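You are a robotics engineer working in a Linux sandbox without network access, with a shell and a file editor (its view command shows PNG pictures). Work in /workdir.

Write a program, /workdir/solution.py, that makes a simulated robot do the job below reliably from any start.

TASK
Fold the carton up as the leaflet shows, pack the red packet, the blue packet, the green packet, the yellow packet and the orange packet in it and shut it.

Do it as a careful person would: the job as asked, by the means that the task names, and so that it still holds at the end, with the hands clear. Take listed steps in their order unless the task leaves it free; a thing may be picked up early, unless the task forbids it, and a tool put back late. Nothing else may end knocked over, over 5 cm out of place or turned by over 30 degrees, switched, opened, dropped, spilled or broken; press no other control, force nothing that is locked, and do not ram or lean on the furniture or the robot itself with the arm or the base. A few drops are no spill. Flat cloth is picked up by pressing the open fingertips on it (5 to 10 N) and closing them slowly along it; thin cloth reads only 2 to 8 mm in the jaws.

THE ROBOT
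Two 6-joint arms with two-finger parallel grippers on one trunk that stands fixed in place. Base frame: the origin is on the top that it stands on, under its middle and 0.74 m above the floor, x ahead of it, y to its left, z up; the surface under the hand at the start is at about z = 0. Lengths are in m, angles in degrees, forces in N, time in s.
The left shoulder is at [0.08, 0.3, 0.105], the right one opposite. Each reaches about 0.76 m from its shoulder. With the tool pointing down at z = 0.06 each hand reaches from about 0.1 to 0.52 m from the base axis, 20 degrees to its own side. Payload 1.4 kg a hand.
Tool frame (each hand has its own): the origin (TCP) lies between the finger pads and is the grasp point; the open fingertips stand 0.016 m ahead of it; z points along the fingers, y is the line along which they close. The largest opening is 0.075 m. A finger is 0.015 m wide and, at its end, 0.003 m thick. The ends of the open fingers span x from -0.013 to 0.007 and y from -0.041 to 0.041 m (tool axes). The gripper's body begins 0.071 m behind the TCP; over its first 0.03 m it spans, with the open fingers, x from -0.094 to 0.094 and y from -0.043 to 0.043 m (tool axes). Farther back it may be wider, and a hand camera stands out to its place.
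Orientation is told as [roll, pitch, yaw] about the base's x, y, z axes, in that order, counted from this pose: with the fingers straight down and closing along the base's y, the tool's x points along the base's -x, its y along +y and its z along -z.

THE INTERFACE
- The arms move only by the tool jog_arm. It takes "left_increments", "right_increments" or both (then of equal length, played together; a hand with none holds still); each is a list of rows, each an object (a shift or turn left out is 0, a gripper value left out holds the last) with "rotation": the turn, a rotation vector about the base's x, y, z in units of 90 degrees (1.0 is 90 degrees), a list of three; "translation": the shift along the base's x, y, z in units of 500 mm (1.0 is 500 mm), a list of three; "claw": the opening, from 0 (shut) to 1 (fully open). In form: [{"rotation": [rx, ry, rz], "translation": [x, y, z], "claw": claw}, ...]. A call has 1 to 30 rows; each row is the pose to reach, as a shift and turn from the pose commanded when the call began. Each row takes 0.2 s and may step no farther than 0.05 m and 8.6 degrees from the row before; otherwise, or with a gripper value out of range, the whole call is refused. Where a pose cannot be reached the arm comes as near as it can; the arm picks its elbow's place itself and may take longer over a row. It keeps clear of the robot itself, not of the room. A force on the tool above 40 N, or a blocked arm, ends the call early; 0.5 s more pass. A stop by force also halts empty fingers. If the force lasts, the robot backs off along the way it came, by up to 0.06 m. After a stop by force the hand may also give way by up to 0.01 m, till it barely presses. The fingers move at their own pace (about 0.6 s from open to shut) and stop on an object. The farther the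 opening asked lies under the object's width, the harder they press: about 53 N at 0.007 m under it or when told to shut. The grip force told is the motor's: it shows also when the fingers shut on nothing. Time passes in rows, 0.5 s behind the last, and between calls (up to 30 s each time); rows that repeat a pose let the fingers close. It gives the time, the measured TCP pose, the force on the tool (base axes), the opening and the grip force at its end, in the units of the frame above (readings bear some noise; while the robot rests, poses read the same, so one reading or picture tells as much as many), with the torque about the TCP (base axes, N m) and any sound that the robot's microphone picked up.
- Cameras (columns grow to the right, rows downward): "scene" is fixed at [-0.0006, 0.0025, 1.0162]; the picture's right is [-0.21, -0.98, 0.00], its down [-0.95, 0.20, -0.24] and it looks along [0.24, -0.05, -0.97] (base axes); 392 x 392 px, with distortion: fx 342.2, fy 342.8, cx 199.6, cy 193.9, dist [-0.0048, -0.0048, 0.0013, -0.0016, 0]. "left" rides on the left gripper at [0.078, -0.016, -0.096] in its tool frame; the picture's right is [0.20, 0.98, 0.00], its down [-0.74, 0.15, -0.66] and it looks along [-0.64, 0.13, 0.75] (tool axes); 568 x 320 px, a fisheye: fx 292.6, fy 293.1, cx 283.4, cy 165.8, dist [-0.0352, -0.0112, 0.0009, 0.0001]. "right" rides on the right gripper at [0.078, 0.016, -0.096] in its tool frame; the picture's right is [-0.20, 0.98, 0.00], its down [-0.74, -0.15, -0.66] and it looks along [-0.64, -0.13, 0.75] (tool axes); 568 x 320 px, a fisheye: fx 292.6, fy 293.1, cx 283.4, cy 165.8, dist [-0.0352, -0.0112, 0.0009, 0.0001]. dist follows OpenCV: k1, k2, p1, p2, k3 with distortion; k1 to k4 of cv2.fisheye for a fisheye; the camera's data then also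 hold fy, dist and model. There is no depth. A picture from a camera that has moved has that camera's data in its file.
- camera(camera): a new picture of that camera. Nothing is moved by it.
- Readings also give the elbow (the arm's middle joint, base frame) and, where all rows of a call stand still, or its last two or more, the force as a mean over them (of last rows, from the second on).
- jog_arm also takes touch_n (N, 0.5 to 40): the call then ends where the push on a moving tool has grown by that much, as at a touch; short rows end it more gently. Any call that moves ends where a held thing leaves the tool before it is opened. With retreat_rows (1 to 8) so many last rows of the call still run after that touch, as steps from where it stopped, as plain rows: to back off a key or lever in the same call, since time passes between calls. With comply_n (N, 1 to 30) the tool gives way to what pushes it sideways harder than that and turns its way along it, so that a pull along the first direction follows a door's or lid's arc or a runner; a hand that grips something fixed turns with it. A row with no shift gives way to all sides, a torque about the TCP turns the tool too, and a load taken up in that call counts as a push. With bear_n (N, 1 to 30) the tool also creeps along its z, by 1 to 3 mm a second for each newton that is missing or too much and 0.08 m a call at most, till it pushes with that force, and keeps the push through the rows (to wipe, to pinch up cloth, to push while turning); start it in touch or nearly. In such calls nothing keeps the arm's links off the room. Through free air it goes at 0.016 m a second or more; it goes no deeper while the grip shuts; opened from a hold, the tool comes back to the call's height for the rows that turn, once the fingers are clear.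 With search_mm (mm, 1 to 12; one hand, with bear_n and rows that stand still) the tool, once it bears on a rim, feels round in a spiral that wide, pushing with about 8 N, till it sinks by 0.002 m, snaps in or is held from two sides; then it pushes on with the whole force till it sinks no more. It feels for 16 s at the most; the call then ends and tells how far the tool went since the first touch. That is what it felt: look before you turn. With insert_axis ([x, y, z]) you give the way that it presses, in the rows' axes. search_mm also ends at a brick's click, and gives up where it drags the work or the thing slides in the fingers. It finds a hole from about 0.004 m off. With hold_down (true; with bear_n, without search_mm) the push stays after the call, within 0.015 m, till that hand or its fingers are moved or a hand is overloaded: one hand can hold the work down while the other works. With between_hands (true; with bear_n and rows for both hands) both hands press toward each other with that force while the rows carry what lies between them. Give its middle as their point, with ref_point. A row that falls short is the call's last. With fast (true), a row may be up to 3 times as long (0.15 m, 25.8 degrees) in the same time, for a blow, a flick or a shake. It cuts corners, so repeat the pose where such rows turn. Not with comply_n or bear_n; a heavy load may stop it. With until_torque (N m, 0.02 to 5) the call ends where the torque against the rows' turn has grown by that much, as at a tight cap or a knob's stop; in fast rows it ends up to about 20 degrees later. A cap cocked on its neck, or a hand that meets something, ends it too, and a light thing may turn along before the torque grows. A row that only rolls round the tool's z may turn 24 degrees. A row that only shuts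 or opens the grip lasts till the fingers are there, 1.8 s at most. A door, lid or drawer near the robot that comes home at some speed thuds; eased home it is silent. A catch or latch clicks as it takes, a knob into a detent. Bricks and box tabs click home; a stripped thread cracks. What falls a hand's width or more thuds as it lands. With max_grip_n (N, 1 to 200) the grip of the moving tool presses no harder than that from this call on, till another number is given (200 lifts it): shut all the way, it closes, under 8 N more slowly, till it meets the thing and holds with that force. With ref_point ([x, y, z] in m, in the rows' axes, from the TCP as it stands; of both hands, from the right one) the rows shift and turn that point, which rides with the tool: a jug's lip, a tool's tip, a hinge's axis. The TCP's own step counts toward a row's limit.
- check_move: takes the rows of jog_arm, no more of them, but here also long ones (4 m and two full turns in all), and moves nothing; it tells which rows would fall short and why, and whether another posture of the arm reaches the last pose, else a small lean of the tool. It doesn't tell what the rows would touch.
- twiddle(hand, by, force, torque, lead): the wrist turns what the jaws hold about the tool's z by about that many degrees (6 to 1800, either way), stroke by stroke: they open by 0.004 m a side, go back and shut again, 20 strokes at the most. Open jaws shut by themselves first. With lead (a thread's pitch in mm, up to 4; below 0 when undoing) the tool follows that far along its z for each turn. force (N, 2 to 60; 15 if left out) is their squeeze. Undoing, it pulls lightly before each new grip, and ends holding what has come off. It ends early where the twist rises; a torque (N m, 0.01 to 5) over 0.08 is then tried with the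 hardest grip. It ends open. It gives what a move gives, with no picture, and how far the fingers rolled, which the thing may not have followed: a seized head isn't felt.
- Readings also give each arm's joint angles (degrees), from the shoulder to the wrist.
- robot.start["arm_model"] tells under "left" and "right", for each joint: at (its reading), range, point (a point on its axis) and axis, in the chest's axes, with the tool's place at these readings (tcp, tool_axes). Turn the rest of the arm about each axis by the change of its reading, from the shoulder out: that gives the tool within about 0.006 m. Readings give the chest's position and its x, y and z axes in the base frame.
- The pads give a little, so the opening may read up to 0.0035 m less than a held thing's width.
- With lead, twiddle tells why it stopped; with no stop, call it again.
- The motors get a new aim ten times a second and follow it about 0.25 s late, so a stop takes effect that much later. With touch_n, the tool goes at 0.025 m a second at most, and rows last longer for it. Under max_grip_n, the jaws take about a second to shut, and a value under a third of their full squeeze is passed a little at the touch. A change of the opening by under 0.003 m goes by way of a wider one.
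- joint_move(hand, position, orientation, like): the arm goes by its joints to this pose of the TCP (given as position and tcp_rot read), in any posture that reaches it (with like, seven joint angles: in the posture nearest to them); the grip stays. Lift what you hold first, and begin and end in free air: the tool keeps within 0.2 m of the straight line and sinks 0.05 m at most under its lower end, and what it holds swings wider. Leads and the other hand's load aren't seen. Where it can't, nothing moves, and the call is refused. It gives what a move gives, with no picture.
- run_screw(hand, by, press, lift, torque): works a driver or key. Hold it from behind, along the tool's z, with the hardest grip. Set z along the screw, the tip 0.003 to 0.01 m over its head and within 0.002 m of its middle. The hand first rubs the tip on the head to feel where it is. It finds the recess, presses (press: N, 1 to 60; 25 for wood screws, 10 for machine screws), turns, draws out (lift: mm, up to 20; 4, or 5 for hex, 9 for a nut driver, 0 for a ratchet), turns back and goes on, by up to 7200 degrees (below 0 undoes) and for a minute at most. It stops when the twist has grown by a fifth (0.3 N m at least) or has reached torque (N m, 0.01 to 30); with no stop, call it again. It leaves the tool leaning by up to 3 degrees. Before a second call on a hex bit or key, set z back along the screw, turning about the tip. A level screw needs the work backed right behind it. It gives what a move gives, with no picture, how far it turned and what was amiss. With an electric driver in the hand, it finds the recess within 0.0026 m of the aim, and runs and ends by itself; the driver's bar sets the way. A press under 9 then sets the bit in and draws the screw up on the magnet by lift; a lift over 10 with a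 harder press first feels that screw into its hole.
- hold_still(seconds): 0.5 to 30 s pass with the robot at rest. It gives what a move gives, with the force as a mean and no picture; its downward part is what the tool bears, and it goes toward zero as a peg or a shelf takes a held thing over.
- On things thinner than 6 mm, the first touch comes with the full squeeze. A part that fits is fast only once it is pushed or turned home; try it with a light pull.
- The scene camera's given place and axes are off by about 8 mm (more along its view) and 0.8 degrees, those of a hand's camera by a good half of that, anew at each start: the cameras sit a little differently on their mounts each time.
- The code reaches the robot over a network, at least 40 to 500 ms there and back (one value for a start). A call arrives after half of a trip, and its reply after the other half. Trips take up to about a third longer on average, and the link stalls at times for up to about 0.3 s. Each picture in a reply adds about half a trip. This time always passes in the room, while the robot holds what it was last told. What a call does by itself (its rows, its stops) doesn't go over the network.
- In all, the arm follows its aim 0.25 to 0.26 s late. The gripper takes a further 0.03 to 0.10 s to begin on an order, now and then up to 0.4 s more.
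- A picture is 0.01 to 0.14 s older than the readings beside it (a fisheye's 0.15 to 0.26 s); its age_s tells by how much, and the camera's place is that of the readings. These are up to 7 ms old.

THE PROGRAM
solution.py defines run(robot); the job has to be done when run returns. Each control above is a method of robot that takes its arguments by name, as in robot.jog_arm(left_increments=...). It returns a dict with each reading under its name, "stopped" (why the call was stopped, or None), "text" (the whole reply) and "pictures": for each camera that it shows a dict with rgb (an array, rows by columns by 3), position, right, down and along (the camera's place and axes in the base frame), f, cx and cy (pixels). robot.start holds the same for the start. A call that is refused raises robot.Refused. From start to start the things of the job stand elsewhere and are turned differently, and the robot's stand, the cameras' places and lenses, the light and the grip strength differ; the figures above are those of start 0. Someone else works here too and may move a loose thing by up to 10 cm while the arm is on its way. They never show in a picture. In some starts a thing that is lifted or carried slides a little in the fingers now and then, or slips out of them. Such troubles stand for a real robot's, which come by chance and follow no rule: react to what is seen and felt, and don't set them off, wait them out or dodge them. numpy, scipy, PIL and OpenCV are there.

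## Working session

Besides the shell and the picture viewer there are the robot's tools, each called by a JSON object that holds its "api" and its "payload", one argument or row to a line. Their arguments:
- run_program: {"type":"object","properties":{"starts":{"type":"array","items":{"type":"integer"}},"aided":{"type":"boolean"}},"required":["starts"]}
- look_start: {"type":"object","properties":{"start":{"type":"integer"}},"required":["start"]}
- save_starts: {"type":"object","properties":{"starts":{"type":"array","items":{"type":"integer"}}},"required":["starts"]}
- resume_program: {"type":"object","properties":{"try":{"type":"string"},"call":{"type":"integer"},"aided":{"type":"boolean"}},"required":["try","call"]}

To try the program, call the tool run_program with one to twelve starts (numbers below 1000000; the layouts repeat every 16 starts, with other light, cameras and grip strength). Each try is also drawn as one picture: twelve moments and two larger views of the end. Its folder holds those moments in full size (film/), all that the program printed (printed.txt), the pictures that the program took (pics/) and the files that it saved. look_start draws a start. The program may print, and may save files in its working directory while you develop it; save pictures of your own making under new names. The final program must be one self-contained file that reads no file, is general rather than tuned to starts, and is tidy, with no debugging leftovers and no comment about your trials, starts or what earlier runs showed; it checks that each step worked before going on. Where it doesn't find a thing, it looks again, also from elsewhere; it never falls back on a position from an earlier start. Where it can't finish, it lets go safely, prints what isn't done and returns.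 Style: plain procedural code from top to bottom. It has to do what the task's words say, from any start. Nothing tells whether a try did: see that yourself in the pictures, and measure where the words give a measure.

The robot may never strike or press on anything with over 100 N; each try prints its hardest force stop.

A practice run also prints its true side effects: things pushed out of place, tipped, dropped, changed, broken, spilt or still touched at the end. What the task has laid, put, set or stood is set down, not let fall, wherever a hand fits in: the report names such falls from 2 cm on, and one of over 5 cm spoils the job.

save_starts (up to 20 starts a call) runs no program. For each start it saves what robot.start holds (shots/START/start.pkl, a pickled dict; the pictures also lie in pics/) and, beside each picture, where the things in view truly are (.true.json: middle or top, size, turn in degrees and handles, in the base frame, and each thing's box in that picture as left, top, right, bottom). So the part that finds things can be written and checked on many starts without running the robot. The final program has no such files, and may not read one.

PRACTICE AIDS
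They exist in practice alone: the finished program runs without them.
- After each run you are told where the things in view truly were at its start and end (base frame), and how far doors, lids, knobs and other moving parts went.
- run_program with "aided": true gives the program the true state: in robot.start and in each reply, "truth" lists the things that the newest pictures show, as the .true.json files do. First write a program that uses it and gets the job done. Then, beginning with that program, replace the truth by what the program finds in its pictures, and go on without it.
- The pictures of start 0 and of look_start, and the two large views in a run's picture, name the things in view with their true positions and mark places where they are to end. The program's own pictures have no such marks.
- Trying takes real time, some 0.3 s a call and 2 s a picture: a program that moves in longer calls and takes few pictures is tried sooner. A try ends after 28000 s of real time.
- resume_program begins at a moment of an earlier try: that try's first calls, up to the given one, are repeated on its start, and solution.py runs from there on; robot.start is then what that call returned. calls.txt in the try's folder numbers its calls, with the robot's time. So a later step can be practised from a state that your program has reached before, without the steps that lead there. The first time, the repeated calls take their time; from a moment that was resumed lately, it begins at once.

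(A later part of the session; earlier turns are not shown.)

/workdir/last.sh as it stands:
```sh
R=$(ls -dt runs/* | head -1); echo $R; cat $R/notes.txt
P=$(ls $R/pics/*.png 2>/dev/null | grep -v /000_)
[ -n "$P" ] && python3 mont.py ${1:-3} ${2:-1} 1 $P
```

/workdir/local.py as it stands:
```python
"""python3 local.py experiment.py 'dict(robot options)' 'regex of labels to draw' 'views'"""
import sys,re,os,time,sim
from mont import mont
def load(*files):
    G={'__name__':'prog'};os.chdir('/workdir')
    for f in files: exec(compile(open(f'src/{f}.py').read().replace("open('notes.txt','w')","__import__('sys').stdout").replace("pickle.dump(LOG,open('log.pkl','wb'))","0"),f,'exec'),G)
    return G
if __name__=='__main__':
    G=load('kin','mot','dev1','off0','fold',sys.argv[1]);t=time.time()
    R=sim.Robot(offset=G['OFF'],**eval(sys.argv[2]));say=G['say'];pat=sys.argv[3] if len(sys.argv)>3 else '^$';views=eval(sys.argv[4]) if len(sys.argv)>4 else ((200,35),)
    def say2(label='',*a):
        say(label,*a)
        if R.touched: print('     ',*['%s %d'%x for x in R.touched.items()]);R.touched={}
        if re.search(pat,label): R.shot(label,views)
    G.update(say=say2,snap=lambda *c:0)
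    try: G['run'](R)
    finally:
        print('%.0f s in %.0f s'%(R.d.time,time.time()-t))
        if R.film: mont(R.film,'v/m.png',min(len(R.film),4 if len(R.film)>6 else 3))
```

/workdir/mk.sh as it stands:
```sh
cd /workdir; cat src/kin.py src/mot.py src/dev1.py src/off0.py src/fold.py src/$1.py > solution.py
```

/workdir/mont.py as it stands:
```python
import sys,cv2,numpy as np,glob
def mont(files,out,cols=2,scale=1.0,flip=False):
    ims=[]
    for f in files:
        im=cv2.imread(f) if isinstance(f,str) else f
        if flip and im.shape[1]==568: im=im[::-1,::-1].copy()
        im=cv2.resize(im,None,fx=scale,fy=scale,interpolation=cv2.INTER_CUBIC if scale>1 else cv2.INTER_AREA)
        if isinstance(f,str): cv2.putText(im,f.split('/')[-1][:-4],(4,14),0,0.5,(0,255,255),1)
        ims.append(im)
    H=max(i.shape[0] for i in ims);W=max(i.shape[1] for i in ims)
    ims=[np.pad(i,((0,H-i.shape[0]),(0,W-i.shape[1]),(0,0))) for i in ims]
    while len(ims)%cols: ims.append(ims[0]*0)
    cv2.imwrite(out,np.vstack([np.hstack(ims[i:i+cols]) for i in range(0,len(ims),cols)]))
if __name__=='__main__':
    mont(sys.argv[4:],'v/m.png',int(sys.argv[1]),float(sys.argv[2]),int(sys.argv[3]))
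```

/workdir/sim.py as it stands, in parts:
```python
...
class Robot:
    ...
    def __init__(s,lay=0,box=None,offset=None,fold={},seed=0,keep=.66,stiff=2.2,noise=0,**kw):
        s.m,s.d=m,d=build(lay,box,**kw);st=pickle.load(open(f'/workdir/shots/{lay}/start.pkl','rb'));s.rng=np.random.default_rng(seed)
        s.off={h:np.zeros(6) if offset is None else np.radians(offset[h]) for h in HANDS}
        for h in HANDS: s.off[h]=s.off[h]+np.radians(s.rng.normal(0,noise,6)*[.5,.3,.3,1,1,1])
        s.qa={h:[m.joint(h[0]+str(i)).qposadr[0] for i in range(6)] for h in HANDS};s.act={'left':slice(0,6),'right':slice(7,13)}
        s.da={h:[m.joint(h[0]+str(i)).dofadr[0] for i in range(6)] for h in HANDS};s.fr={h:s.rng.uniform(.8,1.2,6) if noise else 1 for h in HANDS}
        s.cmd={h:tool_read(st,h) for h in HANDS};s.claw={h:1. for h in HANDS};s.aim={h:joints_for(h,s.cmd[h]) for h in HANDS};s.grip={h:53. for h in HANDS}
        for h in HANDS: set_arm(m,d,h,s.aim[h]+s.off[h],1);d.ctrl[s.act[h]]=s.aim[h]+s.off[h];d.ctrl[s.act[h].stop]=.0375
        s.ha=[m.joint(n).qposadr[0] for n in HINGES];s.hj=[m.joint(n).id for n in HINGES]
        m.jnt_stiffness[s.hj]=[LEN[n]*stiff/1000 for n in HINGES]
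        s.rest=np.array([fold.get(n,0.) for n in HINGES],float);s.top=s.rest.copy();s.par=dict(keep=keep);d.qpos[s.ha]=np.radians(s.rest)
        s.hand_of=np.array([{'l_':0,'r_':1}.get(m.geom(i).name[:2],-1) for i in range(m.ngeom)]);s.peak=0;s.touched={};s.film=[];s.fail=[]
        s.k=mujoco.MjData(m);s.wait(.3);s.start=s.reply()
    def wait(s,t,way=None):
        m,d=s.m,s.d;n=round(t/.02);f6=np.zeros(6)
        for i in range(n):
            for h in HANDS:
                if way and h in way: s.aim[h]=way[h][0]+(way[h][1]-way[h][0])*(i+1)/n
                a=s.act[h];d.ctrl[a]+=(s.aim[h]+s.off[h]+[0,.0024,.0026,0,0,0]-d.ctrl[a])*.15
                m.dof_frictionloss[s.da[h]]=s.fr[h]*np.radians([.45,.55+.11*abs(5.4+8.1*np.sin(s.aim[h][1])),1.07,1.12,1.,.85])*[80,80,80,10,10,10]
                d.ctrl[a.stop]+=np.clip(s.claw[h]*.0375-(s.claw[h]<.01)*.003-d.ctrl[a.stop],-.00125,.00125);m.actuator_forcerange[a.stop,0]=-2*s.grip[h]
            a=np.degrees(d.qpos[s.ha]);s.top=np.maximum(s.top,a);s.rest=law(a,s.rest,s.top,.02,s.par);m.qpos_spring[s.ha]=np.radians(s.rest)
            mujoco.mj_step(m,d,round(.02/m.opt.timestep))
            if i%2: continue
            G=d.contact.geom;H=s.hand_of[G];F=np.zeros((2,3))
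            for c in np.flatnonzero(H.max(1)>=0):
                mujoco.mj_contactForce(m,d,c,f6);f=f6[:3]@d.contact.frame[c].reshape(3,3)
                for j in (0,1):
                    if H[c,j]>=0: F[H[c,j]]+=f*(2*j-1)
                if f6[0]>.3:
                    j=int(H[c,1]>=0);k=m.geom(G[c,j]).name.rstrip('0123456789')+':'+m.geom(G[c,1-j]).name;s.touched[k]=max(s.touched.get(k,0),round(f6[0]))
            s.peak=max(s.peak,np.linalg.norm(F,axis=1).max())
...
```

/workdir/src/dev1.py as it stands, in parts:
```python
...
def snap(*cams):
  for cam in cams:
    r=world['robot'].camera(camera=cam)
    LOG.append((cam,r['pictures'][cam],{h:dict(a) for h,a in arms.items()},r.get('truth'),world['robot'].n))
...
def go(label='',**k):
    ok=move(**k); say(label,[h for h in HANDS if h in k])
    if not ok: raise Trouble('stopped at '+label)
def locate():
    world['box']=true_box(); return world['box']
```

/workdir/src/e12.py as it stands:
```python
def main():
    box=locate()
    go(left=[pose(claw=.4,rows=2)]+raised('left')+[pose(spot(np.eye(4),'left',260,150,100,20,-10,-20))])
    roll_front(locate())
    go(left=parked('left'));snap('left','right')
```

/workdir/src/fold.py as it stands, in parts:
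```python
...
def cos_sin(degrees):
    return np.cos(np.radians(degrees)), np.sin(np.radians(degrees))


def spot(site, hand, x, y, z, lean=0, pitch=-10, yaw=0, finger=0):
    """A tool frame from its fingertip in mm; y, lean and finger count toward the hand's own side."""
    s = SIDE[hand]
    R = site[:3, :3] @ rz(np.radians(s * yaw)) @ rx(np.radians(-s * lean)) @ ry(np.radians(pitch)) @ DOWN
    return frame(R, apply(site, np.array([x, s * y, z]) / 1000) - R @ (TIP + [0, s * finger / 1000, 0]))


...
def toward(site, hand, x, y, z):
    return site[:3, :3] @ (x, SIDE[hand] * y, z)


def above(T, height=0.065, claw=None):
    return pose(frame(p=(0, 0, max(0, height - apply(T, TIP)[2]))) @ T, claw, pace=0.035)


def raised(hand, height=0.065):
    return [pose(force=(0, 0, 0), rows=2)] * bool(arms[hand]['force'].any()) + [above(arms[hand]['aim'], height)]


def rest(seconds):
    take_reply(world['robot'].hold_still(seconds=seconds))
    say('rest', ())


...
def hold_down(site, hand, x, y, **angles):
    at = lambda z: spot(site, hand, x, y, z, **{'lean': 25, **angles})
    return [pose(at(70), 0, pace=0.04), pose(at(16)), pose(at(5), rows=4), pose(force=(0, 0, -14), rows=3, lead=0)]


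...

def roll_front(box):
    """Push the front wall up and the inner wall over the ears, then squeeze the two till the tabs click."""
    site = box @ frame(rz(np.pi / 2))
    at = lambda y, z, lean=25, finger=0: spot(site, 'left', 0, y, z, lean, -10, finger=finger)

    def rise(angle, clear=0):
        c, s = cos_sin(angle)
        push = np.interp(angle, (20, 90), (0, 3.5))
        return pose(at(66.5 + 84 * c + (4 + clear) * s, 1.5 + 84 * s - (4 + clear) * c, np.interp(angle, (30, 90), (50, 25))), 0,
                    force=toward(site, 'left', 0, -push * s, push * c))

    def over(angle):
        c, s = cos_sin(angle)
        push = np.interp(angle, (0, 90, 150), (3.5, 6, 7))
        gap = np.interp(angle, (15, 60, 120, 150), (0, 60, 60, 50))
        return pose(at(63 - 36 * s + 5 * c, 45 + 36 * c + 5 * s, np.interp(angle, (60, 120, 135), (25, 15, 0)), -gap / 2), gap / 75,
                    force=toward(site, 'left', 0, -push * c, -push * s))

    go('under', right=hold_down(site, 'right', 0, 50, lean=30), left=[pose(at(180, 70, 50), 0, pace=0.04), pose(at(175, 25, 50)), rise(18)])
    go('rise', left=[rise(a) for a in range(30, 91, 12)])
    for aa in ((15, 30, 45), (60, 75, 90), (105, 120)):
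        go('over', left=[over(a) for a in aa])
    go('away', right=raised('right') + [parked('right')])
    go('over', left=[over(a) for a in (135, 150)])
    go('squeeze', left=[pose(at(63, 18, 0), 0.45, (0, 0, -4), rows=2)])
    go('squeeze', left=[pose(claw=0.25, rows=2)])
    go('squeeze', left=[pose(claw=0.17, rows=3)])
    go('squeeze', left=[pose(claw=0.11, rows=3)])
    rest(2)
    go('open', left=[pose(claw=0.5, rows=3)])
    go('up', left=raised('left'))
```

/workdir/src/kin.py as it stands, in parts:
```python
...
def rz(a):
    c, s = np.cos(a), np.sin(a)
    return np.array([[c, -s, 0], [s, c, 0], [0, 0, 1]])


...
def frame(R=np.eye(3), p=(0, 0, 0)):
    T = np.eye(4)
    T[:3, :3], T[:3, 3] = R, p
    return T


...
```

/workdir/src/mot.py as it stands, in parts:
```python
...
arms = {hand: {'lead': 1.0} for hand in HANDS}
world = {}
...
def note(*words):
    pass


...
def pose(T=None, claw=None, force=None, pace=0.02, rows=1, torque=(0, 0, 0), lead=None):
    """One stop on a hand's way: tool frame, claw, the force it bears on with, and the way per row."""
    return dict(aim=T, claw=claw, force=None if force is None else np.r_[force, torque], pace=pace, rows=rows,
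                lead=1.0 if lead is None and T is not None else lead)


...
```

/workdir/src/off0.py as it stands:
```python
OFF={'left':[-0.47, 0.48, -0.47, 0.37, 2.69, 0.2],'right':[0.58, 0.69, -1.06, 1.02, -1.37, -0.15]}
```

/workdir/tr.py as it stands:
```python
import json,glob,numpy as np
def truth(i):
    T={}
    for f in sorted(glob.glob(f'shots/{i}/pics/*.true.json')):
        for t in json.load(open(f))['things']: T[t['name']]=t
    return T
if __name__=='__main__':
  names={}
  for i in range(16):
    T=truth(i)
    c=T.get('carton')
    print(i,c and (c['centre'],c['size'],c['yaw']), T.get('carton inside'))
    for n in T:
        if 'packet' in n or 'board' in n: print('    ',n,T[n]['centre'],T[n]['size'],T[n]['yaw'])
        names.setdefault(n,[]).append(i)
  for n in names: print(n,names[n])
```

```bash
cd /workdir && sh last.sh 2
```

```text
runs/031_start0
3  box=231,-14,2,-90,0 F=24 I=1 LB=88 LF=87 LS=84 RF=88 T=1 | l -165,28,102 e-1,-1,2 f1,3,1 w30
4 under box=231,-13,2,-90,0 RB=88 | l -146,1,23 e1,1,0 f-2,4,-1 w0 | r 54,0,5 e3,0,0 f0,2,13 w0
5 rise F=90 I=5 LF=90 RF=90 T=6 | l -60,1,92 e10,1,7 f-3,-2,-2 w0
6 over box=231,-14,2,-90,0 F=92 I=14 LF=113 RF=107 T=32 | l -55,0,69 e4,0,4 f-3,0,7 w40
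7 over box=231,-14,1,-90,0 I=26 LF=105 RF=104 T=59 | l -52,0,44 e4,0,4 f-4,-1,6 w60
8 over I=52 LF=104 RF=102 T=47 | l -54,-1,38 e4,-1,14 f-4,-2,13 w60
9 away box=231,-14,2,-90,0 F=88 I=60 LF=92 LS=86 RF=92 RS=86 T=62 | r 216,39,98 e0,0,-2 f-1,-4,-2 w0
10 over box=230,4,2,-90,0 F=50 I=29 LF=88 LS=84 RF=88 RS=85 T=31 | l -87,-9,9 e-40,-10,-7 f4,1,2 w50
11 squeeze box=233,-13,2,269,0 F=52 | l -79,-6,12 e-17,-3,-6 f-4,-2,0 w37
12 squeeze box=235,-17,2,270,0 F=64 I=24 T=25 | l -77,-6,14 e-11,-2,-4 f-3,-2,1 w19
13 squeeze box=236,-16,2,270,0 F=72 I=21 T=20 | l -73,-7,15 e-8,-2,-3 f-4,0,3 w14
14 squeeze box=238,-14,2,-88,0 F=79 I=16 T=13 | l -70,-7,17 e-7,-2,-1 f-2,-1,3 w10
15 rest
16 open box=238,-20,2,-88,0 F=54 I=22 T=24 | l -76,-7,17 e-7,-2,-1 f-2,-1,1 w38
17 up box=239,-20,5,-89,3 F=55 L=1 | l -70,-4,68 e-1,3,3 f-2,1,-2 w38
18  box=249,25,2,269,0 F=44 L=0 | l -208,16,101 e-3,-1,1 f1,-1,-2 w38
```

View /workdir/v/m.png

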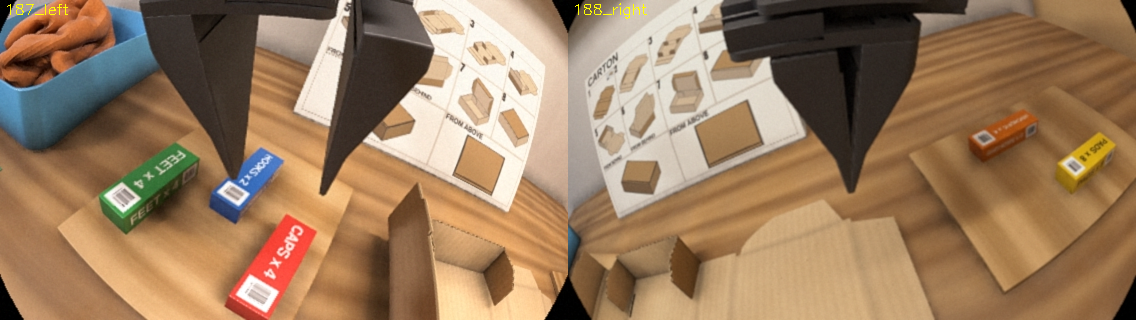

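```bash
cd /workdir && python3 - <<'E'
s=open('sim.py').read()
s=s.replace("m.qpos_spring[s.ha]=np.radians(s.rest)\n","m.qpos_spring[s.ha]=np.radians(s.rest);m.jnt_stiffness[s.hj]=s.k0*14/(14+.515*abs(s.rest))\n")
s=s.replace("        s.rest=np.array([fold","        s.k0=m.jnt_stiffness[s.hj].copy();s.rest=np.array([fold").replace("mut=.5","mut=.7")
open('sim.py','w').write(s)
s=open('src/fold.py').read()
a=s.index('def roll_front')
s=s[:a]+'''def roll_front(box):
    """Push the front wall up and the inner wall over the ears, then squeeze the two till the tabs click."""
    site = box @ frame(rz(np.pi / 2))
    at = lambda y, z, lean=25, finger=0: spot(site, 'left', 48, y, z, lean, -10, finger=finger)

    def rise(angle):
        c, s = cos_sin(angle)
        return pose(at(66.5 + 78 * c + 4 * s, 1.5 + 78 * s - 4 * c, np.interp(angle, (30, 90), (50, 30))), 0)

    def over(angle):
        c, s = cos_sin(angle)
        y, z = 62 - 27 * s + 4 * c, 50 + 27 * c + 2 * s
        gap = np.interp(angle, (15, 75), (0, 1)) * (np.interp(angle, (90, 130), (78, 70)) - y)
        return pose(at(y, z, np.interp(angle, (45, 120), (30, 3)), -gap / 2), gap / 75,
                    force=toward(site, 'left', 0, -2 * max(c, 0), -np.interp(angle, (0, 60, 100, 160), (0, 3, 7, 4))))

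    go('under', right=hold_down(site, 'right', -15, 50, lean=42), left=[pose(at(180, 70, 50), 0, pace=0.04), pose(at(175, 25, 50)), rise(18)])
    go('rise', left=[rise(a) for a in range(30, 91, 12)])
    for aa in ((15, 30, 45), (60, 75, 90), (105, 120), (135, 150), (165,)):
        go('over', left=[over(a) for a in aa])
    go('squeeze', left=[pose(at(63, 20, 2), 0.17, (0, 0, -4), rows=2)])
    go('squeeze', left=[pose(claw=0.11, rows=3)])
    go('squeeze', left=[pose(claw=0.04, rows=3)])
    rest(2)
    go('open', left=[pose(claw=0.5, rows=3)])
    go('up', left=raised('left',.1))
'''
open('src/fold.py','w').write(s)
E
sed -i 's/go(left=parked.*/snap("left","right")/; s/    go(left=\[pose(claw/    go(right=raised("right"),left=[pose(claw/' src/e12.py
python3 local.py e12 "dict(box=(.231,-.014,-90),fold=dict(LS=84,RS=82,RF=88,RB=88,LF=88,LB=88,F=24))" ; sh mk.sh e12
```

```text
3  box=231,-14,1,-90,0 F=23 LB=88 LF=88 LS=84 RB=88 RF=88 RS=82 | l -164,29,100 e0,0,0 f0,11,6 w30 | r 279,167,107 e0,0,0 f0,0,0 w75
4 under F=24 | l -142,48,22 e0,0,0 f-7,12,0 w0 | r 51,-14,5 e1,1,0 f1,-1,17 w0
      r_tip:base 12
5 rise F=79 I=7 T=8 | l -78,47,75 e-8,-1,-4 f-10,-8,-4 w0
      r_tip:base 17 l_tip:I 2
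6 over F=93 I=16 LF=114 RF=108 T=23 | l -57,47,66 e-4,-1,0 f-6,1,11 w16
      l_tip:I 5 r_tip:base 18
7 over F=103 I=24 LF=133 LS=76 RF=133 RS=76 T=41 | l -53,48,50 e3,0,3 f-10,-8,4 w43
      l_tip:I 7 r_tip:base 19
8 over I=25 LF=135 RF=135 T=42 | l -49,48,53 e5,0,16 f-14,-9,10 w35
      l_tip:I 14 r_tip:base 19
9 over F=104 I=24 LF=138 LS=77 RF=138 RS=77 T=45 | l -43,48,52 e14,0,25 f8,6,25 w25
      l_tip:I 23 r_tip:base 20
10 over I=19 LF=140 LS=78 RF=140 RS=78 T=48 | l -41,48,52 e20,0,28 f10,6,20 w19
      l_tip:I 21 r_tip:base 19 l_tip:T 12
11 squeeze I=16 LF=143 RF=143 T=51 | l -43,49,51 e20,1,31 f-4,-4,24 w13
      l_tip:T 15 l_tip:I 13 r_tip:base 19
12 squeeze F=105 I=14 LF=144 LS=79 RF=144 RS=79 T=53 | l -44,49,51 e19,1,31 f-3,-4,25 w9
      l_tip:T 16 l_tip:I 14 r_tip:base 19
   ! 13 jog_arm PEAK 33 N
13 squeeze I=12 LF=145 LS=78 RF=145 RS=78 T=55 | l -46,49,50 e17,1,30 f-3,-4,25 w3
      l_tip:T 14 l_tip:I 17 r_tip:base 23
14 rest I=13 T=54
      l_tip:T 9 l_tip:I 13 r_tip:base 20
   ! 15 jog_arm PEAK 34 N
15 open F=106 I=14 LF=149 LS=80 RF=149 RS=80 | l -58,50,48 e5,2,28 f-5,-2,26 w37
      l_tip:T 9 l_tip:I 33 r_tip:base 22
16 up F=60 I=7 LF=89 LS=84 RF=89 RS=82 T=27 | l -68,53,103 e-5,5,3 f-3,-1,-7 w37
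      l_tip:I 25 r_tip:base 20
28 s in 4 s
```

{"api": "resume_program", "payload": {
  "try": "030_start0",
  "call": 124,
  "aided": true
}}

```text
start 0: the program ran to its end; ended at 350 s after 18 calls; force stops 0; side effects: spares box is still touched; picture: runs/032_start0/film.png
truly, at the start (base frame, m): carton middle [0.17, -0.045, 0.002], turned -119.0 degrees; red packet middle [0.272, 0.208, 0.019], turned 167.0 degrees; carton inside top [0.172, -0.046, 0.003], turned -119.0 degrees; blue packet middle [0.343, 0.248, 0.018], turned 167.0 degrees; green packet middle [0.297, 0.315, 0.019], turned 167.0 degrees; yellow packet middle [0.265, -0.42, 0.018], turned 93.0 degrees; orange packet middle [0.343, -0.375, 0.018], turned 93.0 degrees; left order board middle [0.314, 0.255, 0.005], turned 77.0 degrees; carton lid flap middle [0.391, -0.169, 0.002], turned to 0.0 degrees (shut 90.0, open 0.0); right order board middle [0.304, -0.398, 0.005], turned 3.0 degrees; carton right lid wing middle [0.271, -0.226, 0.002], turned to 0.0 degrees (shut 90.0, open 0.0); carton lid middle [0.322, -0.13, 0.002], turned to -0.0 degrees (shut 90.0, open 0.0); carton right back ear middle [0.19, -0.192, 0.002], turned to 0.0 degrees (shut 90.0, open 0.0); carton back wall middle [0.248, -0.089, 0.002], turned to -0.0 degrees (shut 90.0, open 0.0); carton left lid wing middle [0.377, -0.036, 0.002], turned to 0.0 degrees (shut 90.0, open 0.0); orange t-shirt middle [0.411, 0.579, 0.035], its own corners (two of the hem, then the upper outer ends) [[0.383, 0.545, 0.006], [0.394, 0.603, 0.005], [0.379, 0.665, 0.005], [0.448, 0.531, 0.005]], the middle of its top edge [0.427, 0.635, 0.026], 20% lying open
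truly, at the end (base frame, m): carton middle [0.232, -0.013, 0.002], turned 180.0 degrees; red packet middle [0.272, 0.208, 0.019], turned 167.0 degrees; carton inside top [0.232, -0.014, 0.003], turned 180.0 degrees; blue packet middle [0.343, 0.248, 0.018], turned 167.0 degrees; green packet middle [0.297, 0.315, 0.019], turned 167.0 degrees; yellow packet middle [0.265, -0.42, 0.018], turned 93.0 degrees; orange packet middle [0.343, -0.375, 0.018], turned 93.0 degrees; carton back wall middle [0.232, -0.102, 0.002], turned to 0.3 degrees (shut 90.0, open 0.0); carton right back ear middle [0.152, -0.077, 0.031], turned to 87.7 degrees (shut 90.0, open 0.0); carton inner wall middle [0.232, 0.074, 0.069], turned to 1.4 degrees (shut 90.0, open 0.0); carton wall top middle [0.232, 0.077, 0.044], turned to 35.8 degrees (shut 90.0, open 0.0); carton left front ear middle [0.309, 0.05, 0.032], turned to 90.5 degrees (shut 90.0, open 0.0); carton left back ear middle [0.311, -0.077, 0.031], turned to 87.9 degrees (shut 90.0, open 0.0); carton front wall middle [0.232, 0.066, 0.021], turned to 59.5 degrees (shut 90.0, open 0.0); carton right side middle [0.128, -0.012, 0.023], turned to 71.4 degrees (shut 90.0, open 0.0); carton lid middle [0.232, -0.186, 0.002], turned to -0.2 degrees (shut 90.0, open 0.0)
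truly, parts that move: carton lid flap turns from 90 (shut) to 0 (open) degrees: 0 at the start, 0 to 0 on the way, 0 at the end; carton right lid wing turns from 90 (shut) to 0 (open) degrees: 0 at the start, 0 to 0 on the way, 0 at the end; carton lid turns from 90 (shut) to 0 (open) degrees: -0 at the start, -0.2 to -0 on the way, -0.2 at the end; carton right back ear turns from 90 (shut) to 0 (open) degrees: 0 at the start, 0 to 87.8 on the way, 87.7 at the end; carton back wall turns from 90 (shut) to 0 (open) degrees: -0 at the start, -0 to 0.4 on the way, 0.3 at the end; carton left lid wing turns from 90 (shut) to 0 (open) degrees: 0 at the start, 0 to 0.1 on the way, 0.1 at the end; carton left side turns from 90 (shut) to 0 (open) degrees: 84.2 at the start, 69.6 to 84.2 on the way, 71.2 at the end; carton left back ear turns from 90 (shut) to 0 (open) degrees: 88 at the start, 87.9 to 88 on the way, 87.9 at the end
```

```bash
cd /workdir && sh last.sh 2
```

```text
runs/032_start0
3  box=231,-14,2,-90,0 F=24 I=1 LB=88 LF=87 LS=84 RF=88 T=1 | l -166,28,99 e-2,-1,-1 f1,3,1 w30 | r 285,101,131 e-1,0,0 f0,-1,-1 w0
4 under box=232,-13,2,-90,0 F=26 RB=88 RS=82 | l -141,46,22 e0,-1,1 f-2,4,-1 w0 | r 54,-17,3 e3,-1,-2 f1,-1,17 w0
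5 rise F=82 I=4 LF=88 T=4 | l -75,48,76 e-6,1,-4 f-4,-2,-2 w0
6 over box=232,-13,1,-90,0 F=95 I=10 LF=123 LS=79 RS=81 T=14 | l -62,45,65 e-11,-2,-2 f-6,0,9 w16
7 over F=104 LF=146 LS=70 RS=70 T=55 | l -58,45,48 e-3,-2,1 f-4,-2,6 w43
8 over I=9 | l -53,44,51 e0,-3,13 f-6,-2,13 w35
9 over LF=148 LS=71 T=57 | l -50,46,50 e7,-1,23 f1,0,20 w25
10 over RS=71 | l -47,46,50 e12,-1,26 f2,0,15 w19
11 squeeze I=8 LF=149 T=59 | l -44,46,49 e18,-1,29 f-2,-3,22 w13
12 squeeze I=6 LF=150 LS=72 RS=72 T=61 | l -43,46,49 e19,-1,29 f-3,-4,22 w10
13 squeeze F=103 I=5 LF=151 T=63 | l -42,46,49 e20,-1,29 f-3,-3,21 w5
14 rest box=232,-13,1,270,0
15 open I=4 LF=152 LS=73 RS=73 T=64 | l -54,47,48 e8,0,28 f-4,-3,22 w37
16 up F=60 I=2 LF=91 LS=71 RS=71 T=36 | l -63,48,103 e-1,1,3 f-1,0,-3 w38
```

```bash
cd /workdir && python3 - <<'E'
s=open('src/fold.py').read()
a=s.index('    def over(angle)');b=s.index("    go('under'")
s=s[:a]+'''    def over(angle):
        c, s = cos_sin(angle)
        y, z = np.interp(angle, (90, 160), (74, 64)) - 30 * s + 4 * c, 50 + 30 * c + 2 * s
        gap = np.interp(angle, (15, 75), (0, 1)) * (np.interp(angle, (90, 150), (88, 72)) - y)
        return pose(at(y, z, np.interp(angle, (45, 120), (30, 3)), -gap / 2), gap / 75,
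                    force=(0, 0, -np.interp(angle, (0, 60, 100, 160), (0, 2, 4, 3))))

'''+s[b:]
s=s.replace("for a in range(30, 91, 12)","for a in range(30, 85, 13)")
open('src/fold.py','w').write(s)
E
python3 local.py e12 "dict(box=(.231,-.014,-90),fold=dict(LS=84,RS=82,RF=88,RB=88,LF=88,LB=88,F=24))" ; sh mk.sh e12
```

```text
3  box=231,-14,1,-90,0 F=23 LB=88 LF=88 LS=84 RB=88 RF=88 RS=82 | l -164,29,100 e0,0,0 f0,11,6 w30 | r 279,167,107 e0,0,0 f0,0,0 w75
4 under F=24 | l -142,48,22 e0,0,0 f-7,12,0 w0 | r 51,-14,5 e1,1,0 f1,-1,17 w0
      r_tip:base 12
5 rise F=71 I=6 T=8 | l -89,47,73 e-7,-1,-5 f-9,-8,-4 w0
      r_tip:base 16 l_tip:I 2
6 over F=91 I=9 LF=96 RF=95 T=12 | l -68,48,68 e-5,0,0 f-5,1,10 w16
      l_tip:I 3 r_tip:base 19
7 over F=93 I=27 LF=116 RF=111 T=42 | l -64,48,53 e1,0,7 f-11,-8,3 w44
      l_tip:I 8 r_tip:base 18
8 over F=94 I=32 LS=83 RF=112 T=54 | l -59,48,51 e1,0,15 f-14,-9,8 w38
      l_tip:I 12 r_tip:base 19
9 over F=93 I=34 LF=115 LS=84 RS=84 T=56 | l -52,48,50 e7,0,25 f1,3,26 w25
      l_tip:I 23 r_tip:base 18
10 over I=31 LF=114 T=58 | l -53,48,50 e9,0,29 f8,5,25 w21
      l_tip:I 23 r_tip:base 20 l_tip:T 21
11 squeeze I=24 LF=115 RF=113 T=63 | l -54,49,51 e9,1,31 f-13,-10,17 w13
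      l_tip:T 19 l_tip:I 20 r_tip:base 19
12 squeeze I=17 LS=85 RF=114 RS=85 T=68 | l -55,49,51 e8,1,31 f-12,-9,18 w9
      l_tip:T 14 l_tip:I 15 r_tip:base 20
13 squeeze I=12 T=71 | l -56,49,51 e7,1,31 f-10,-7,19 w3
      l_tip:T 14 l_tip:I 14 r_tip:base 19
14 rest F=92 I=11 T=72
      l_tip:T 13 l_tip:I 9 r_tip:base 19
15 open F=73 I=23 LF=88 LS=87 RF=88 RS=88 T=82 | l -57,50,50 e6,2,30 f-6,-5,20 w38
      l_tip:T 24 l_tip:I 12 r_tip:base 20
16 up F=52 I=13 LS=84 RS=82 T=43 | l -63,48,101 e0,0,1 f-1,0,-7 w38
      l_tip:T 17 l_tip:I 2 r_tip:base 19
27 s in 5 s
```

{"api": "resume_program", "payload": {
  "try": "030_start0",
  "call": 124,
  "aided": true
}}

```text
start 0: the program ran to its end; ended at 350 s after 18 calls; force stops 0; side effects: spares box is still touched; spares box inner is still touched; picture: runs/033_start0/film.png
truly, at the start (base frame, m): carton middle [0.17, -0.045, 0.002], turned -119.0 degrees; red packet middle [0.272, 0.208, 0.019], turned 167.0 degrees; carton inside top [0.172, -0.046, 0.003], turned -119.0 degrees; blue packet middle [0.343, 0.248, 0.018], turned 167.0 degrees; green packet middle [0.297, 0.315, 0.019], turned 167.0 degrees; yellow packet middle [0.265, -0.42, 0.018], turned 93.0 degrees; orange packet middle [0.343, -0.375, 0.018], turned 93.0 degrees; left order board middle [0.314, 0.255, 0.005], turned 77.0 degrees; carton lid flap middle [0.391, -0.169, 0.002], turned to 0.0 degrees (shut 90.0, open 0.0); right order board middle [0.304, -0.398, 0.005], turned 3.0 degrees; carton right lid wing middle [0.271, -0.226, 0.002], turned to 0.0 degrees (shut 90.0, open 0.0); carton lid middle [0.322, -0.13, 0.002], turned to -0.0 degrees (shut 90.0, open 0.0); carton right back ear middle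 [0.19, -0.192, 0.002], turned to 0.0 degrees (shut 90.0, open 0.0); carton back wall middle [0.248, -0.089, 0.002], turned to -0.0 degrees (shut 90.0, open 0.0); carton left lid wing middle [0.377, -0.036, 0.002], turned to 0.0 degrees (shut 90.0, open 0.0); orange t-shirt middle [0.411, 0.579, 0.035], its own corners (two of the hem, then the upper outer ends) [[0.383, 0.545, 0.006], [0.394, 0.603, 0.005], [0.379, 0.665, 0.005], [0.448, 0.531, 0.005]], the middle of its top edge [0.427, 0.635, 0.026], 20% lying open
truly, at the end (base frame, m): carton middle [0.232, -0.012, 0.002], turned 180.0 degrees; red packet middle [0.272, 0.208, 0.019], turned 167.0 degrees; carton inside top [0.232, -0.014, 0.003], turned 180.0 degrees; blue packet middle [0.343, 0.248, 0.018], turned 167.0 degrees; green packet middle [0.297, 0.315, 0.019], turned 167.0 degrees; yellow packet middle [0.265, -0.42, 0.018], turned 93.0 degrees; orange packet middle [0.343, -0.375, 0.018], turned 93.0 degrees; carton back wall middle [0.232, -0.102, 0.002], turned to 0.3 degrees (shut 90.0, open 0.0); carton inner wall middle [0.232, 0.045, 0.075], turned to 3.2 degrees (shut 90.0, open 0.0); carton right back ear middle [0.15, -0.077, 0.032], turned to 87.5 degrees (shut 90.0, open 0.0); carton wall top middle [0.232, 0.05, 0.05], turned to 3.9 degrees (shut 90.0, open 0.0); carton left front ear middle [0.312, 0.045, 0.033], turned to 102.1 degrees (shut 90.0, open 0.0); carton left back ear middle [0.314, -0.077, 0.032], turned to 87.7 degrees (shut 90.0, open 0.0); carton front wall middle [0.232, 0.052, 0.024], turned to 95.0 degrees (shut 90.0, open 0.0); carton lid middle [0.231, -0.186, 0.002], turned to -0.2 degrees (shut 90.0, open 0.0); carton right side middle [0.127, -0.012, 0.022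], turned to 67.4 degrees (shut 90.0, open 0.0)
truly, parts that move: carton lid flap turns from 90 (shut) to 0 (open) degrees: 0 at the start, 0 to 0 on the way, 0 at the end; carton right lid wing turns from 90 (shut) to 0 (open) degrees: 0 at the start, 0 to 0 on the way, 0 at the end; carton lid turns from 90 (shut) to 0 (open) degrees: -0 at the start, -0.2 to -0 on the way, -0.2 at the end; carton right back ear turns from 90 (shut) to 0 (open) degrees: 0 at the start, 0 to 87.8 on the way, 87.5 at the end; carton back wall turns from 90 (shut) to 0 (open) degrees: -0 at the start, -0 to 0.4 on the way, 0.3 at the end; carton left lid wing turns from 90 (shut) to 0 (open) degrees: 0 at the start, 0 to 0.1 on the way, 0.1 at the end; carton left side turns from 90 (shut) to 0 (open) degrees: 84.2 at the start, 64.7 to 84.2 on the way, 66.6 at the end; carton left back ear turns from 90 (shut) to 0 (open) degrees: 88 at the start, 87.7 to 88 on the way, 87.7 at the end
```

```bash
cd /workdir && sh last.sh 2
```

```text
runs/033_start0
3  box=231,-14,2,-90,0 F=24 I=1 LB=88 LF=87 LS=84 RF=88 T=1 | l -166,28,99 e-2,-1,-1 f1,3,1 w30 | r 285,101,131 e-1,0,0 f0,-1,-1 w0
4 under box=231,-13,2,-90,0 F=26 RB=88 RS=82 | l -141,46,22 e-1,-2,1 f-2,4,-1 w0 | r 54,-16,4 e3,-1,-1 f2,-1,17 w0
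5 rise F=74 I=4 T=4 | l -86,48,74 e-6,0,-4 f-3,-2,-3 w0
6 over box=231,-12,1,-90,0 F=91 I=3 LF=91 T=5 | l -74,45,61 e-13,-3,-8 f-4,0,3 w16
7 over box=231,-13,1,-90,0 F=102 I=2 LF=139 LS=70 RS=73 T=6 | l -79,44,49 e-15,-4,2 f-7,-2,7 w44
8 over box=232,-13,1,-90,0 F=105 LF=149 LS=68 RS=69 | l -73,43,51 e-14,-4,15 f-8,-2,14 w38
9 over F=102 I=5 LF=133 LS=66 RS=67 T=7 | l -77,41,23 e-19,-6,-1 f-2,1,6 w25
10 over LF=131 | l -78,43,18 e-16,-4,-3 f1,2,4 w20
11 squeeze F=100 I=6 LF=123 T=8 | l -76,42,16 e-14,-5,-4 f-6,-1,2 w13
12 squeeze I=5 LF=120 T=6 | l -77,42,16 e-15,-5,-4 f-6,-3,2 w9
13 squeeze F=99 I=7 LF=116 T=7 | l -78,41,15 e-16,-6,-5 f-6,-2,0 w4
14 rest box=232,-12,2,-90,0 T=8
15 open box=232,-13,1,-90,0 F=106 I=4 LF=144 LS=65 RS=65 T=7 | l -85,41,15 e-23,-6,-5 f-5,-2,0 w37
16 up box=232,-12,2,270,0 F=95 I=3 LF=102 LS=67 RS=67 T=4 | l -73,50,98 e-12,3,-2 f-2,2,-2 w37
```

```bash
cd /workdir && python3 - <<'E'
s=open('src/fold.py').read()
a=s.index('def roll_front')
s=s[:a]+'''def on_inner(wall, bend, along, off=0):
    """y and z of a point on the inner wall, seen from the side, the front to the left."""
    way = lambda degrees: np.array(cos_sin(degrees))
    return (66.5, 1.5) + 45 * way(wall) + 6.8 * way(wall + bend / 2) + along * way(wall + bend) + off * way(wall + bend - 90)


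def crease_front(box):
    """Take the inner wall loosely between the fingers and break the two creases of the wall's top."""
    site = box @ frame(rz(np.pi / 2))
    at = lambda wall, bend, along=16, askew=0: spot(site, 'left', 48, *on_inner(wall, bend, along), 90 - wall - bend - askew, -15)
    go('fork', right=hold_down(site, 'right', -15, 50, lean=42), left=[above(at(24, 0, 62, 14), claw=0.4), pose(at(24, 0, 62, 14)), pose(at(24, 0, 18, 14))])
    go('twist', left=[pose(at(24, 14), 0.06, rows=4)] + [pose(at(24 - b / 14, b)) for b in range(28, 109, 16)])
    rest(3)
    go('off', left=[pose(at(20, 80)), pose(at(24, 52)), pose(claw=0.25, rows=2), pose(at(24, 52, 62))])


def roll_front(box):
    """Push the front wall up and the inner wall over the ears, then squeeze the two till the tabs click."""
    site = box @ frame(rz(np.pi / 2))
    at = lambda y, z, lean=25, finger=0: spot(site, 'left', 48, y, z, lean, -10, finger=finger)

    def over(wall, bend, along=31, off=3):
        y, z = on_inner(wall, bend, along, off)
        total = wall + bend
        gap = np.interp(total, (125, 170), (0, 1)) * (np.interp(total, (180, 240), (90, 72)) - y)
        return pose(at(y, z, np.interp(total, (80, 130, 210), (40, 30, 3)), -gap / 2), gap / 75,
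                    force=(0, 0, -np.interp(total, (110, 150, 190, 250), (0, 2, 5, 3))))

    go('behind', left=[over(24, 52, 62, 0), over(24, 52, 55, 22), over(24, 52, off=18)])
    for aa in (((24,55),(35,65),(48,72)),((60,78),(70,85),(77,95)),((80,108),(83,120)),((86,135),(88,150)),((89,165),)):
        go('over', left=[over(*a) for a in aa])
    go('squeeze', left=[pose(at(63, 20, 2), 0.17, (0, 0, -4), rows=2)])
    go('squeeze', left=[pose(claw=0.11, rows=3)])
    go('squeeze', left=[pose(claw=0.04, rows=3)])
    rest(2)
    go('open', left=[pose(claw=0.5, rows=3)])
    go('up', left=raised('left',.1))
'''
open('src/fold.py','w').write(s)
E
sed -i 's/    roll_front(locate())/    crease_front(locate());roll_front(locate())/' src/e12.py
python3 local.py e12 "dict(box=(.231,-.014,-90),fold=dict(LS=84,RS=82,RF=88,RB=88,LF=88,LB=88,F=24))" ; sh mk.sh e12
```

```text
3  box=231,-14,1,-90,0 F=23 LB=88 LF=88 LS=84 RB=88 RF=88 RS=82 | l -164,29,100 e0,0,0 f0,11,6 w30 | r 279,167,107 e0,0,0 f0,0,0 w75
4 fork | l -130,48,30 e0,0,0 f-6,0,10 w30 | r 51,-14,5 e1,1,0 f1,-1,17 w0
      r_tip:base 12
5 twist F=26 I=53 T=42 | l -103,49,40 e0,1,6 f-17,-7,1 w5
      r_tip:base 18 l_fin:I 3 l_tip:I 4
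6 rest I=57 T=38
      l_tip:I 3 l_fin:I 2 r_tip:base 17
7 off F=23 I=28 T=16 | l -127,48,85 e0,0,0 f3,-1,-7 w19
      l_tip:I 3 l_fin:I 3 r_tip:base 17
8 behind | l -137,48,51 e0,0,0 f-5,0,8 w0
      r_tip:base 14
9 over F=47 I=42 T=29 | l -90,47,66 e-6,-1,-4 f-8,-9,-3 w0
      r_tip:base 14 l_tip:I 2
10 over F=74 I=56 T=45 | l -73,47,49 e-7,-1,-3 f-11,-8,0 w47
      l_tip:I 4 r_tip:base 19
11 over F=92 I=58 LF=102 LS=85 RF=106 RS=86 T=46 | l -58,47,44 e2,-1,5 f-12,-8,4 w46
      l_tip:I 7 r_tip:base 19
12 over F=91 I=73 LF=94 LS=86 RF=94 T=61 | l -53,47,29 e5,-1,6 f-2,1,13 w30
      l_tip:I 7 r_tip:base 18 l_tip:F 1
13 over F=88 I=80 LF=90 LS=88 RF=90 RS=88 T=74 | l -57,48,23 e3,0,5 f5,0,11 w23
      l_tip:F 9 l_tip:I 6 r_tip:base 17
14 squeeze F=89 I=96 T=77 | l -62,48,20 e1,0,0 f-9,-10,2 w13
      l_tip:F 4 l_tip:I 6 r_tip:base 17
15 squeeze I=101 LS=89 RS=89 T=78 | l -63,48,20 e0,0,0 f-8,-8,2 w10
      l_tip:F 6 l_tip:I 5 r_tip:base 16 l_fin:I 4
16 squeeze I=98 T=82 | l -64,48,19 e-1,0,-1 f-5,-7,3 w9
      l_tip:F 16 l_tip:I 20 l_fin:I 27 r_tip:base 16 l_fin:F 11
17 rest I=99 LF=89 T=81
      l_tip:F 14 l_fin:F 18 l_tip:I 19 l_fin:I 30 r_tip:base 16
18 open F=87 I=83 RF=89 T=68 | l -61,48,19 e2,0,-1 f-3,-6,3 w38
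      l_tip:F 10 l_fin:F 7 l_tip:I 17 l_fin:I 15 r_tip:base 19
19 up F=49 I=56 LF=88 LS=84 RF=88 RS=82 T=45 | l -63,49,101 e0,1,1 f0,-2,-7 w38
      l_tip:I 3 r_tip:base 21 l_tip:F 5 l_tip:T 2
40 s in 14 s
```

{"api": "resume_program", "payload": {
  "try": "030_start0",
  "call": 124,
  "aided": true
}}

```text
start 0: the program ran to its end; ended at 367 s after 23 calls; force stops 0; side effects: spares box is still touched; picture: runs/034_start0/film.png
truly, at the start (base frame, m): carton middle [0.17, -0.045, 0.002], turned -119.0 degrees; red packet middle [0.272, 0.208, 0.019], turned 167.0 degrees; carton inside top [0.172, -0.046, 0.003], turned -119.0 degrees; blue packet middle [0.343, 0.248, 0.018], turned 167.0 degrees; green packet middle [0.297, 0.315, 0.019], turned 167.0 degrees; yellow packet middle [0.265, -0.42, 0.018], turned 93.0 degrees; orange packet middle [0.343, -0.375, 0.018], turned 93.0 degrees; left order board middle [0.314, 0.255, 0.005], turned 77.0 degrees; carton lid flap middle [0.391, -0.169, 0.002], turned to 0.0 degrees (shut 90.0, open 0.0); right order board middle [0.304, -0.398, 0.005], turned 3.0 degrees; carton right lid wing middle [0.271, -0.226, 0.002], turned to 0.0 degrees (shut 90.0, open 0.0); carton lid middle [0.322, -0.13, 0.002], turned to -0.0 degrees (shut 90.0, open 0.0); carton right back ear middle [0.19, -0.192, 0.002], turned to 0.0 degrees (shut 90.0, open 0.0); carton back wall middle [0.248, -0.089, 0.002], turned to -0.0 degrees (shut 90.0, open 0.0); carton left lid wing middle [0.377, -0.036, 0.002], turned to 0.0 degrees (shut 90.0, open 0.0); orange t-shirt middle [0.411, 0.579, 0.035], its own corners (two of the hem, then the upper outer ends) [[0.383, 0.545, 0.006], [0.394, 0.603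, 0.005], [0.379, 0.665, 0.005], [0.448, 0.531, 0.005]], the middle of its top edge [0.427, 0.635, 0.026], 20% lying open
truly, at the end (base frame, m): carton middle [0.231, -0.012, 0.002], turned -180.0 degrees; red packet middle [0.272, 0.208, 0.019], turned 167.0 degrees; carton inside top [0.232, -0.014, 0.003], turned -180.0 degrees; blue packet middle [0.343, 0.248, 0.018], turned 167.0 degrees; green packet middle [0.297, 0.315, 0.019], turned 167.0 degrees; yellow packet middle [0.265, -0.42, 0.018], turned 93.0 degrees; orange packet middle [0.343, -0.375, 0.018], turned 93.0 degrees; carton back wall middle [0.232, -0.101, 0.002], turned to 0.2 degrees (shut 90.0, open 0.0); carton right back ear middle [0.159, -0.076, 0.026], turned to 87.7 degrees (shut 90.0, open 0.0); carton inner wall middle [0.231, 0.064, 0.054], turned to 72.3 degrees (shut 90.0, open 0.0); carton left back ear middle [0.305, -0.076, 0.026], turned to 87.9 degrees (shut 90.0, open 0.0); carton left front ear middle [0.302, 0.053, 0.027], turned to 88.0 degrees (shut 90.0, open 0.0); carton wall top middle [0.231, 0.083, 0.041], turned to 28.0 degrees (shut 90.0, open 0.0); carton right side middle [0.133, -0.012, 0.024], turned to 85.0 degrees (shut 90.0, open 0.0); carton front wall middle [0.231, 0.069, 0.019], turned to 52.1 degrees (shut 90.0, open 0.0); carton lid middle [0.232, -0.185, 0.002], turned to -0.2 degrees (shut 90.0, open 0.0)
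truly, parts that move: carton lid flap turns from 90 (shut) to 0 (open) degrees: 0 at the start, 0 to 0 on the way, 0 at the end; carton right lid wing turns from 90 (shut) to 0 (open) degrees: 0 at the start, 0 to 0 on the way, 0 at the end; carton lid turns from 90 (shut) to 0 (open) degrees: -0 at the start, -0.2 to -0 on the way, -0.2 at the end; carton right back ear turns from 90 (shut) to 0 (open) degrees: 0 at the start, 0 to 87.8 on the way, 87.7 at the end; carton back wall turns from 90 (shut) to 0 (open) degrees: -0 at the start, -0 to 0.2 on the way, 0.2 at the end; carton left lid wing turns from 90 (shut) to 0 (open) degrees: 0 at the start, 0 to 0.1 on the way, 0.1 at the end; carton left side turns from 90 (shut) to 0 (open) degrees: 84.2 at the start, 83.7 to 87.5 on the way, 84 at the end; carton left back ear turns from 90 (shut) to 0 (open) degrees: 88 at the start, 87.9 to 88 on the way, 87.9 at the end
```

```bash
cd /workdir && sh last.sh 2
```

```text
runs/034_start0
3  box=231,-14,2,-90,0 F=24 I=1 LB=88 LF=87 LS=84 RF=88 T=1 | l -166,28,99 e-2,-1,-1 f1,3,1 w30 | r 285,101,131 e-1,0,0 f0,-1,-1 w0
4 fork box=231,-12,2,-90,0 RB=88 RS=82 | l -130,47,30 e-2,-1,0 f-2,0,2 w30 | r 53,-16,5 e1,-1,0 f-2,-1,12 w0
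5 twist F=37 I=68 T=16 | l -105,48,39 e-4,0,5 f-5,-2,1 w5
6 rest
7 off F=26 I=37 T=5 | l -126,47,85 e-1,-1,0 f2,0,-3 w19
8 behind | l -139,47,50 e-2,-1,-1 f-1,0,2 w0
9 over F=52 I=52 T=9 | l -91,46,68 e-6,-2,-2 f-4,-3,-1 w0
10 over F=90 I=66 LF=91 T=13 | l -61,46,54 e4,-2,2 f-3,-3,3 w47
11 over F=91 I=101 LF=93 T=16 | l -57,46,38 e2,-2,-1 f-4,-2,4 w47
12 over box=231,-12,1,-90,0 I=111 LF=91 RS=83 | l -52,46,33 e5,-2,10 f-1,0,13 w30
13 over F=90 I=117 LF=90 RS=84 T=21 | l -56,48,31 e4,0,13 f1,1,15 w24
14 squeeze I=121 LS=86 RS=86 T=30 | l -59,47,29 e4,-1,9 f-3,-4,10 w18
15 squeeze box=231,-12,2,-90,0 I=124 LS=87 RS=87 T=42 | l -61,47,29 e2,-1,9 f-2,-3,9 w12
16 squeeze F=91 T=52 | l -63,47,29 e0,-1,9 f1,-2,8 w9
17 rest I=123 LS=88 RS=88 T=54
   ! 18 jog_arm left hand out of reach, approached as far as the arm can: row 1 (row 1: the arm can't take that pose from this posture; short by 0.0 m and 3.0 degrees)
20 open F=87 I=105 LF=89 LS=87 T=37 | l -59,50,24 e4,2,4 f0,-1,3 w38
21 up F=52 I=72 LF=88 LS=84 RS=85 T=28 | l -63,51,103 e0,3,3 f-1,0,-2 w38
```

View /workdir/v/m.png

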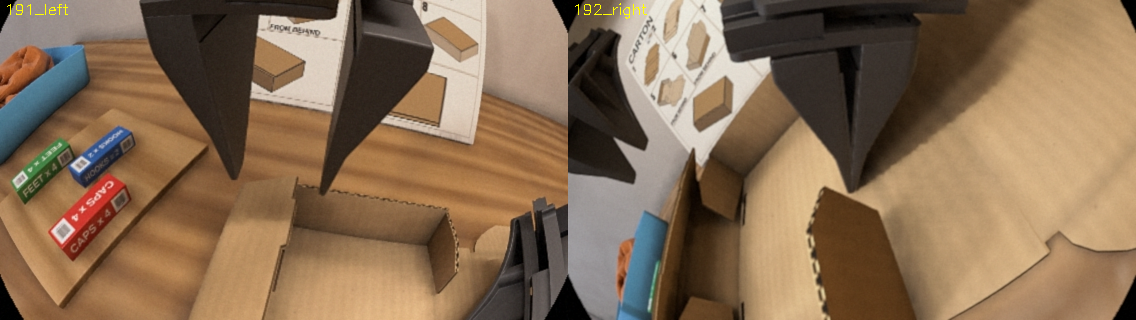

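```bash
cd /workdir && grep -n "hold_still" runs/034_start0/calls.txt | tail -2; cat > src/e13.py <<'E'
def main():
    box=locate();site=box@frame(rz(np.pi/2));arms['left']['claw']=.04
    at = lambda y, z, lean=0: spot(site, 'left', 48, y, z, lean, -10)
    go('a',left=pose(at(63,27),.04,(0,0,-6),rows=2),right=raised('right'),options={'max_grip_n':14})
    go('a',left=pose(claw=0,rows=2))
    for f in (14,20,26):
        go('down%d'%f,left=pose(at(63,22),force=(0,0,-f),rows=3));note(world['reply']['left_gripper_force'])
    rest(2)
    go('open', left=[pose(at(63,22),rows=2),pose(claw=0.5, rows=3)],options={'max_grip_n':200})
    go('up', left=raised('left',.1));snap('left')
E
sh mk.sh e13
```

```text
130:130 336.2 s hold_still
141:141 358.7 s hold_still
```

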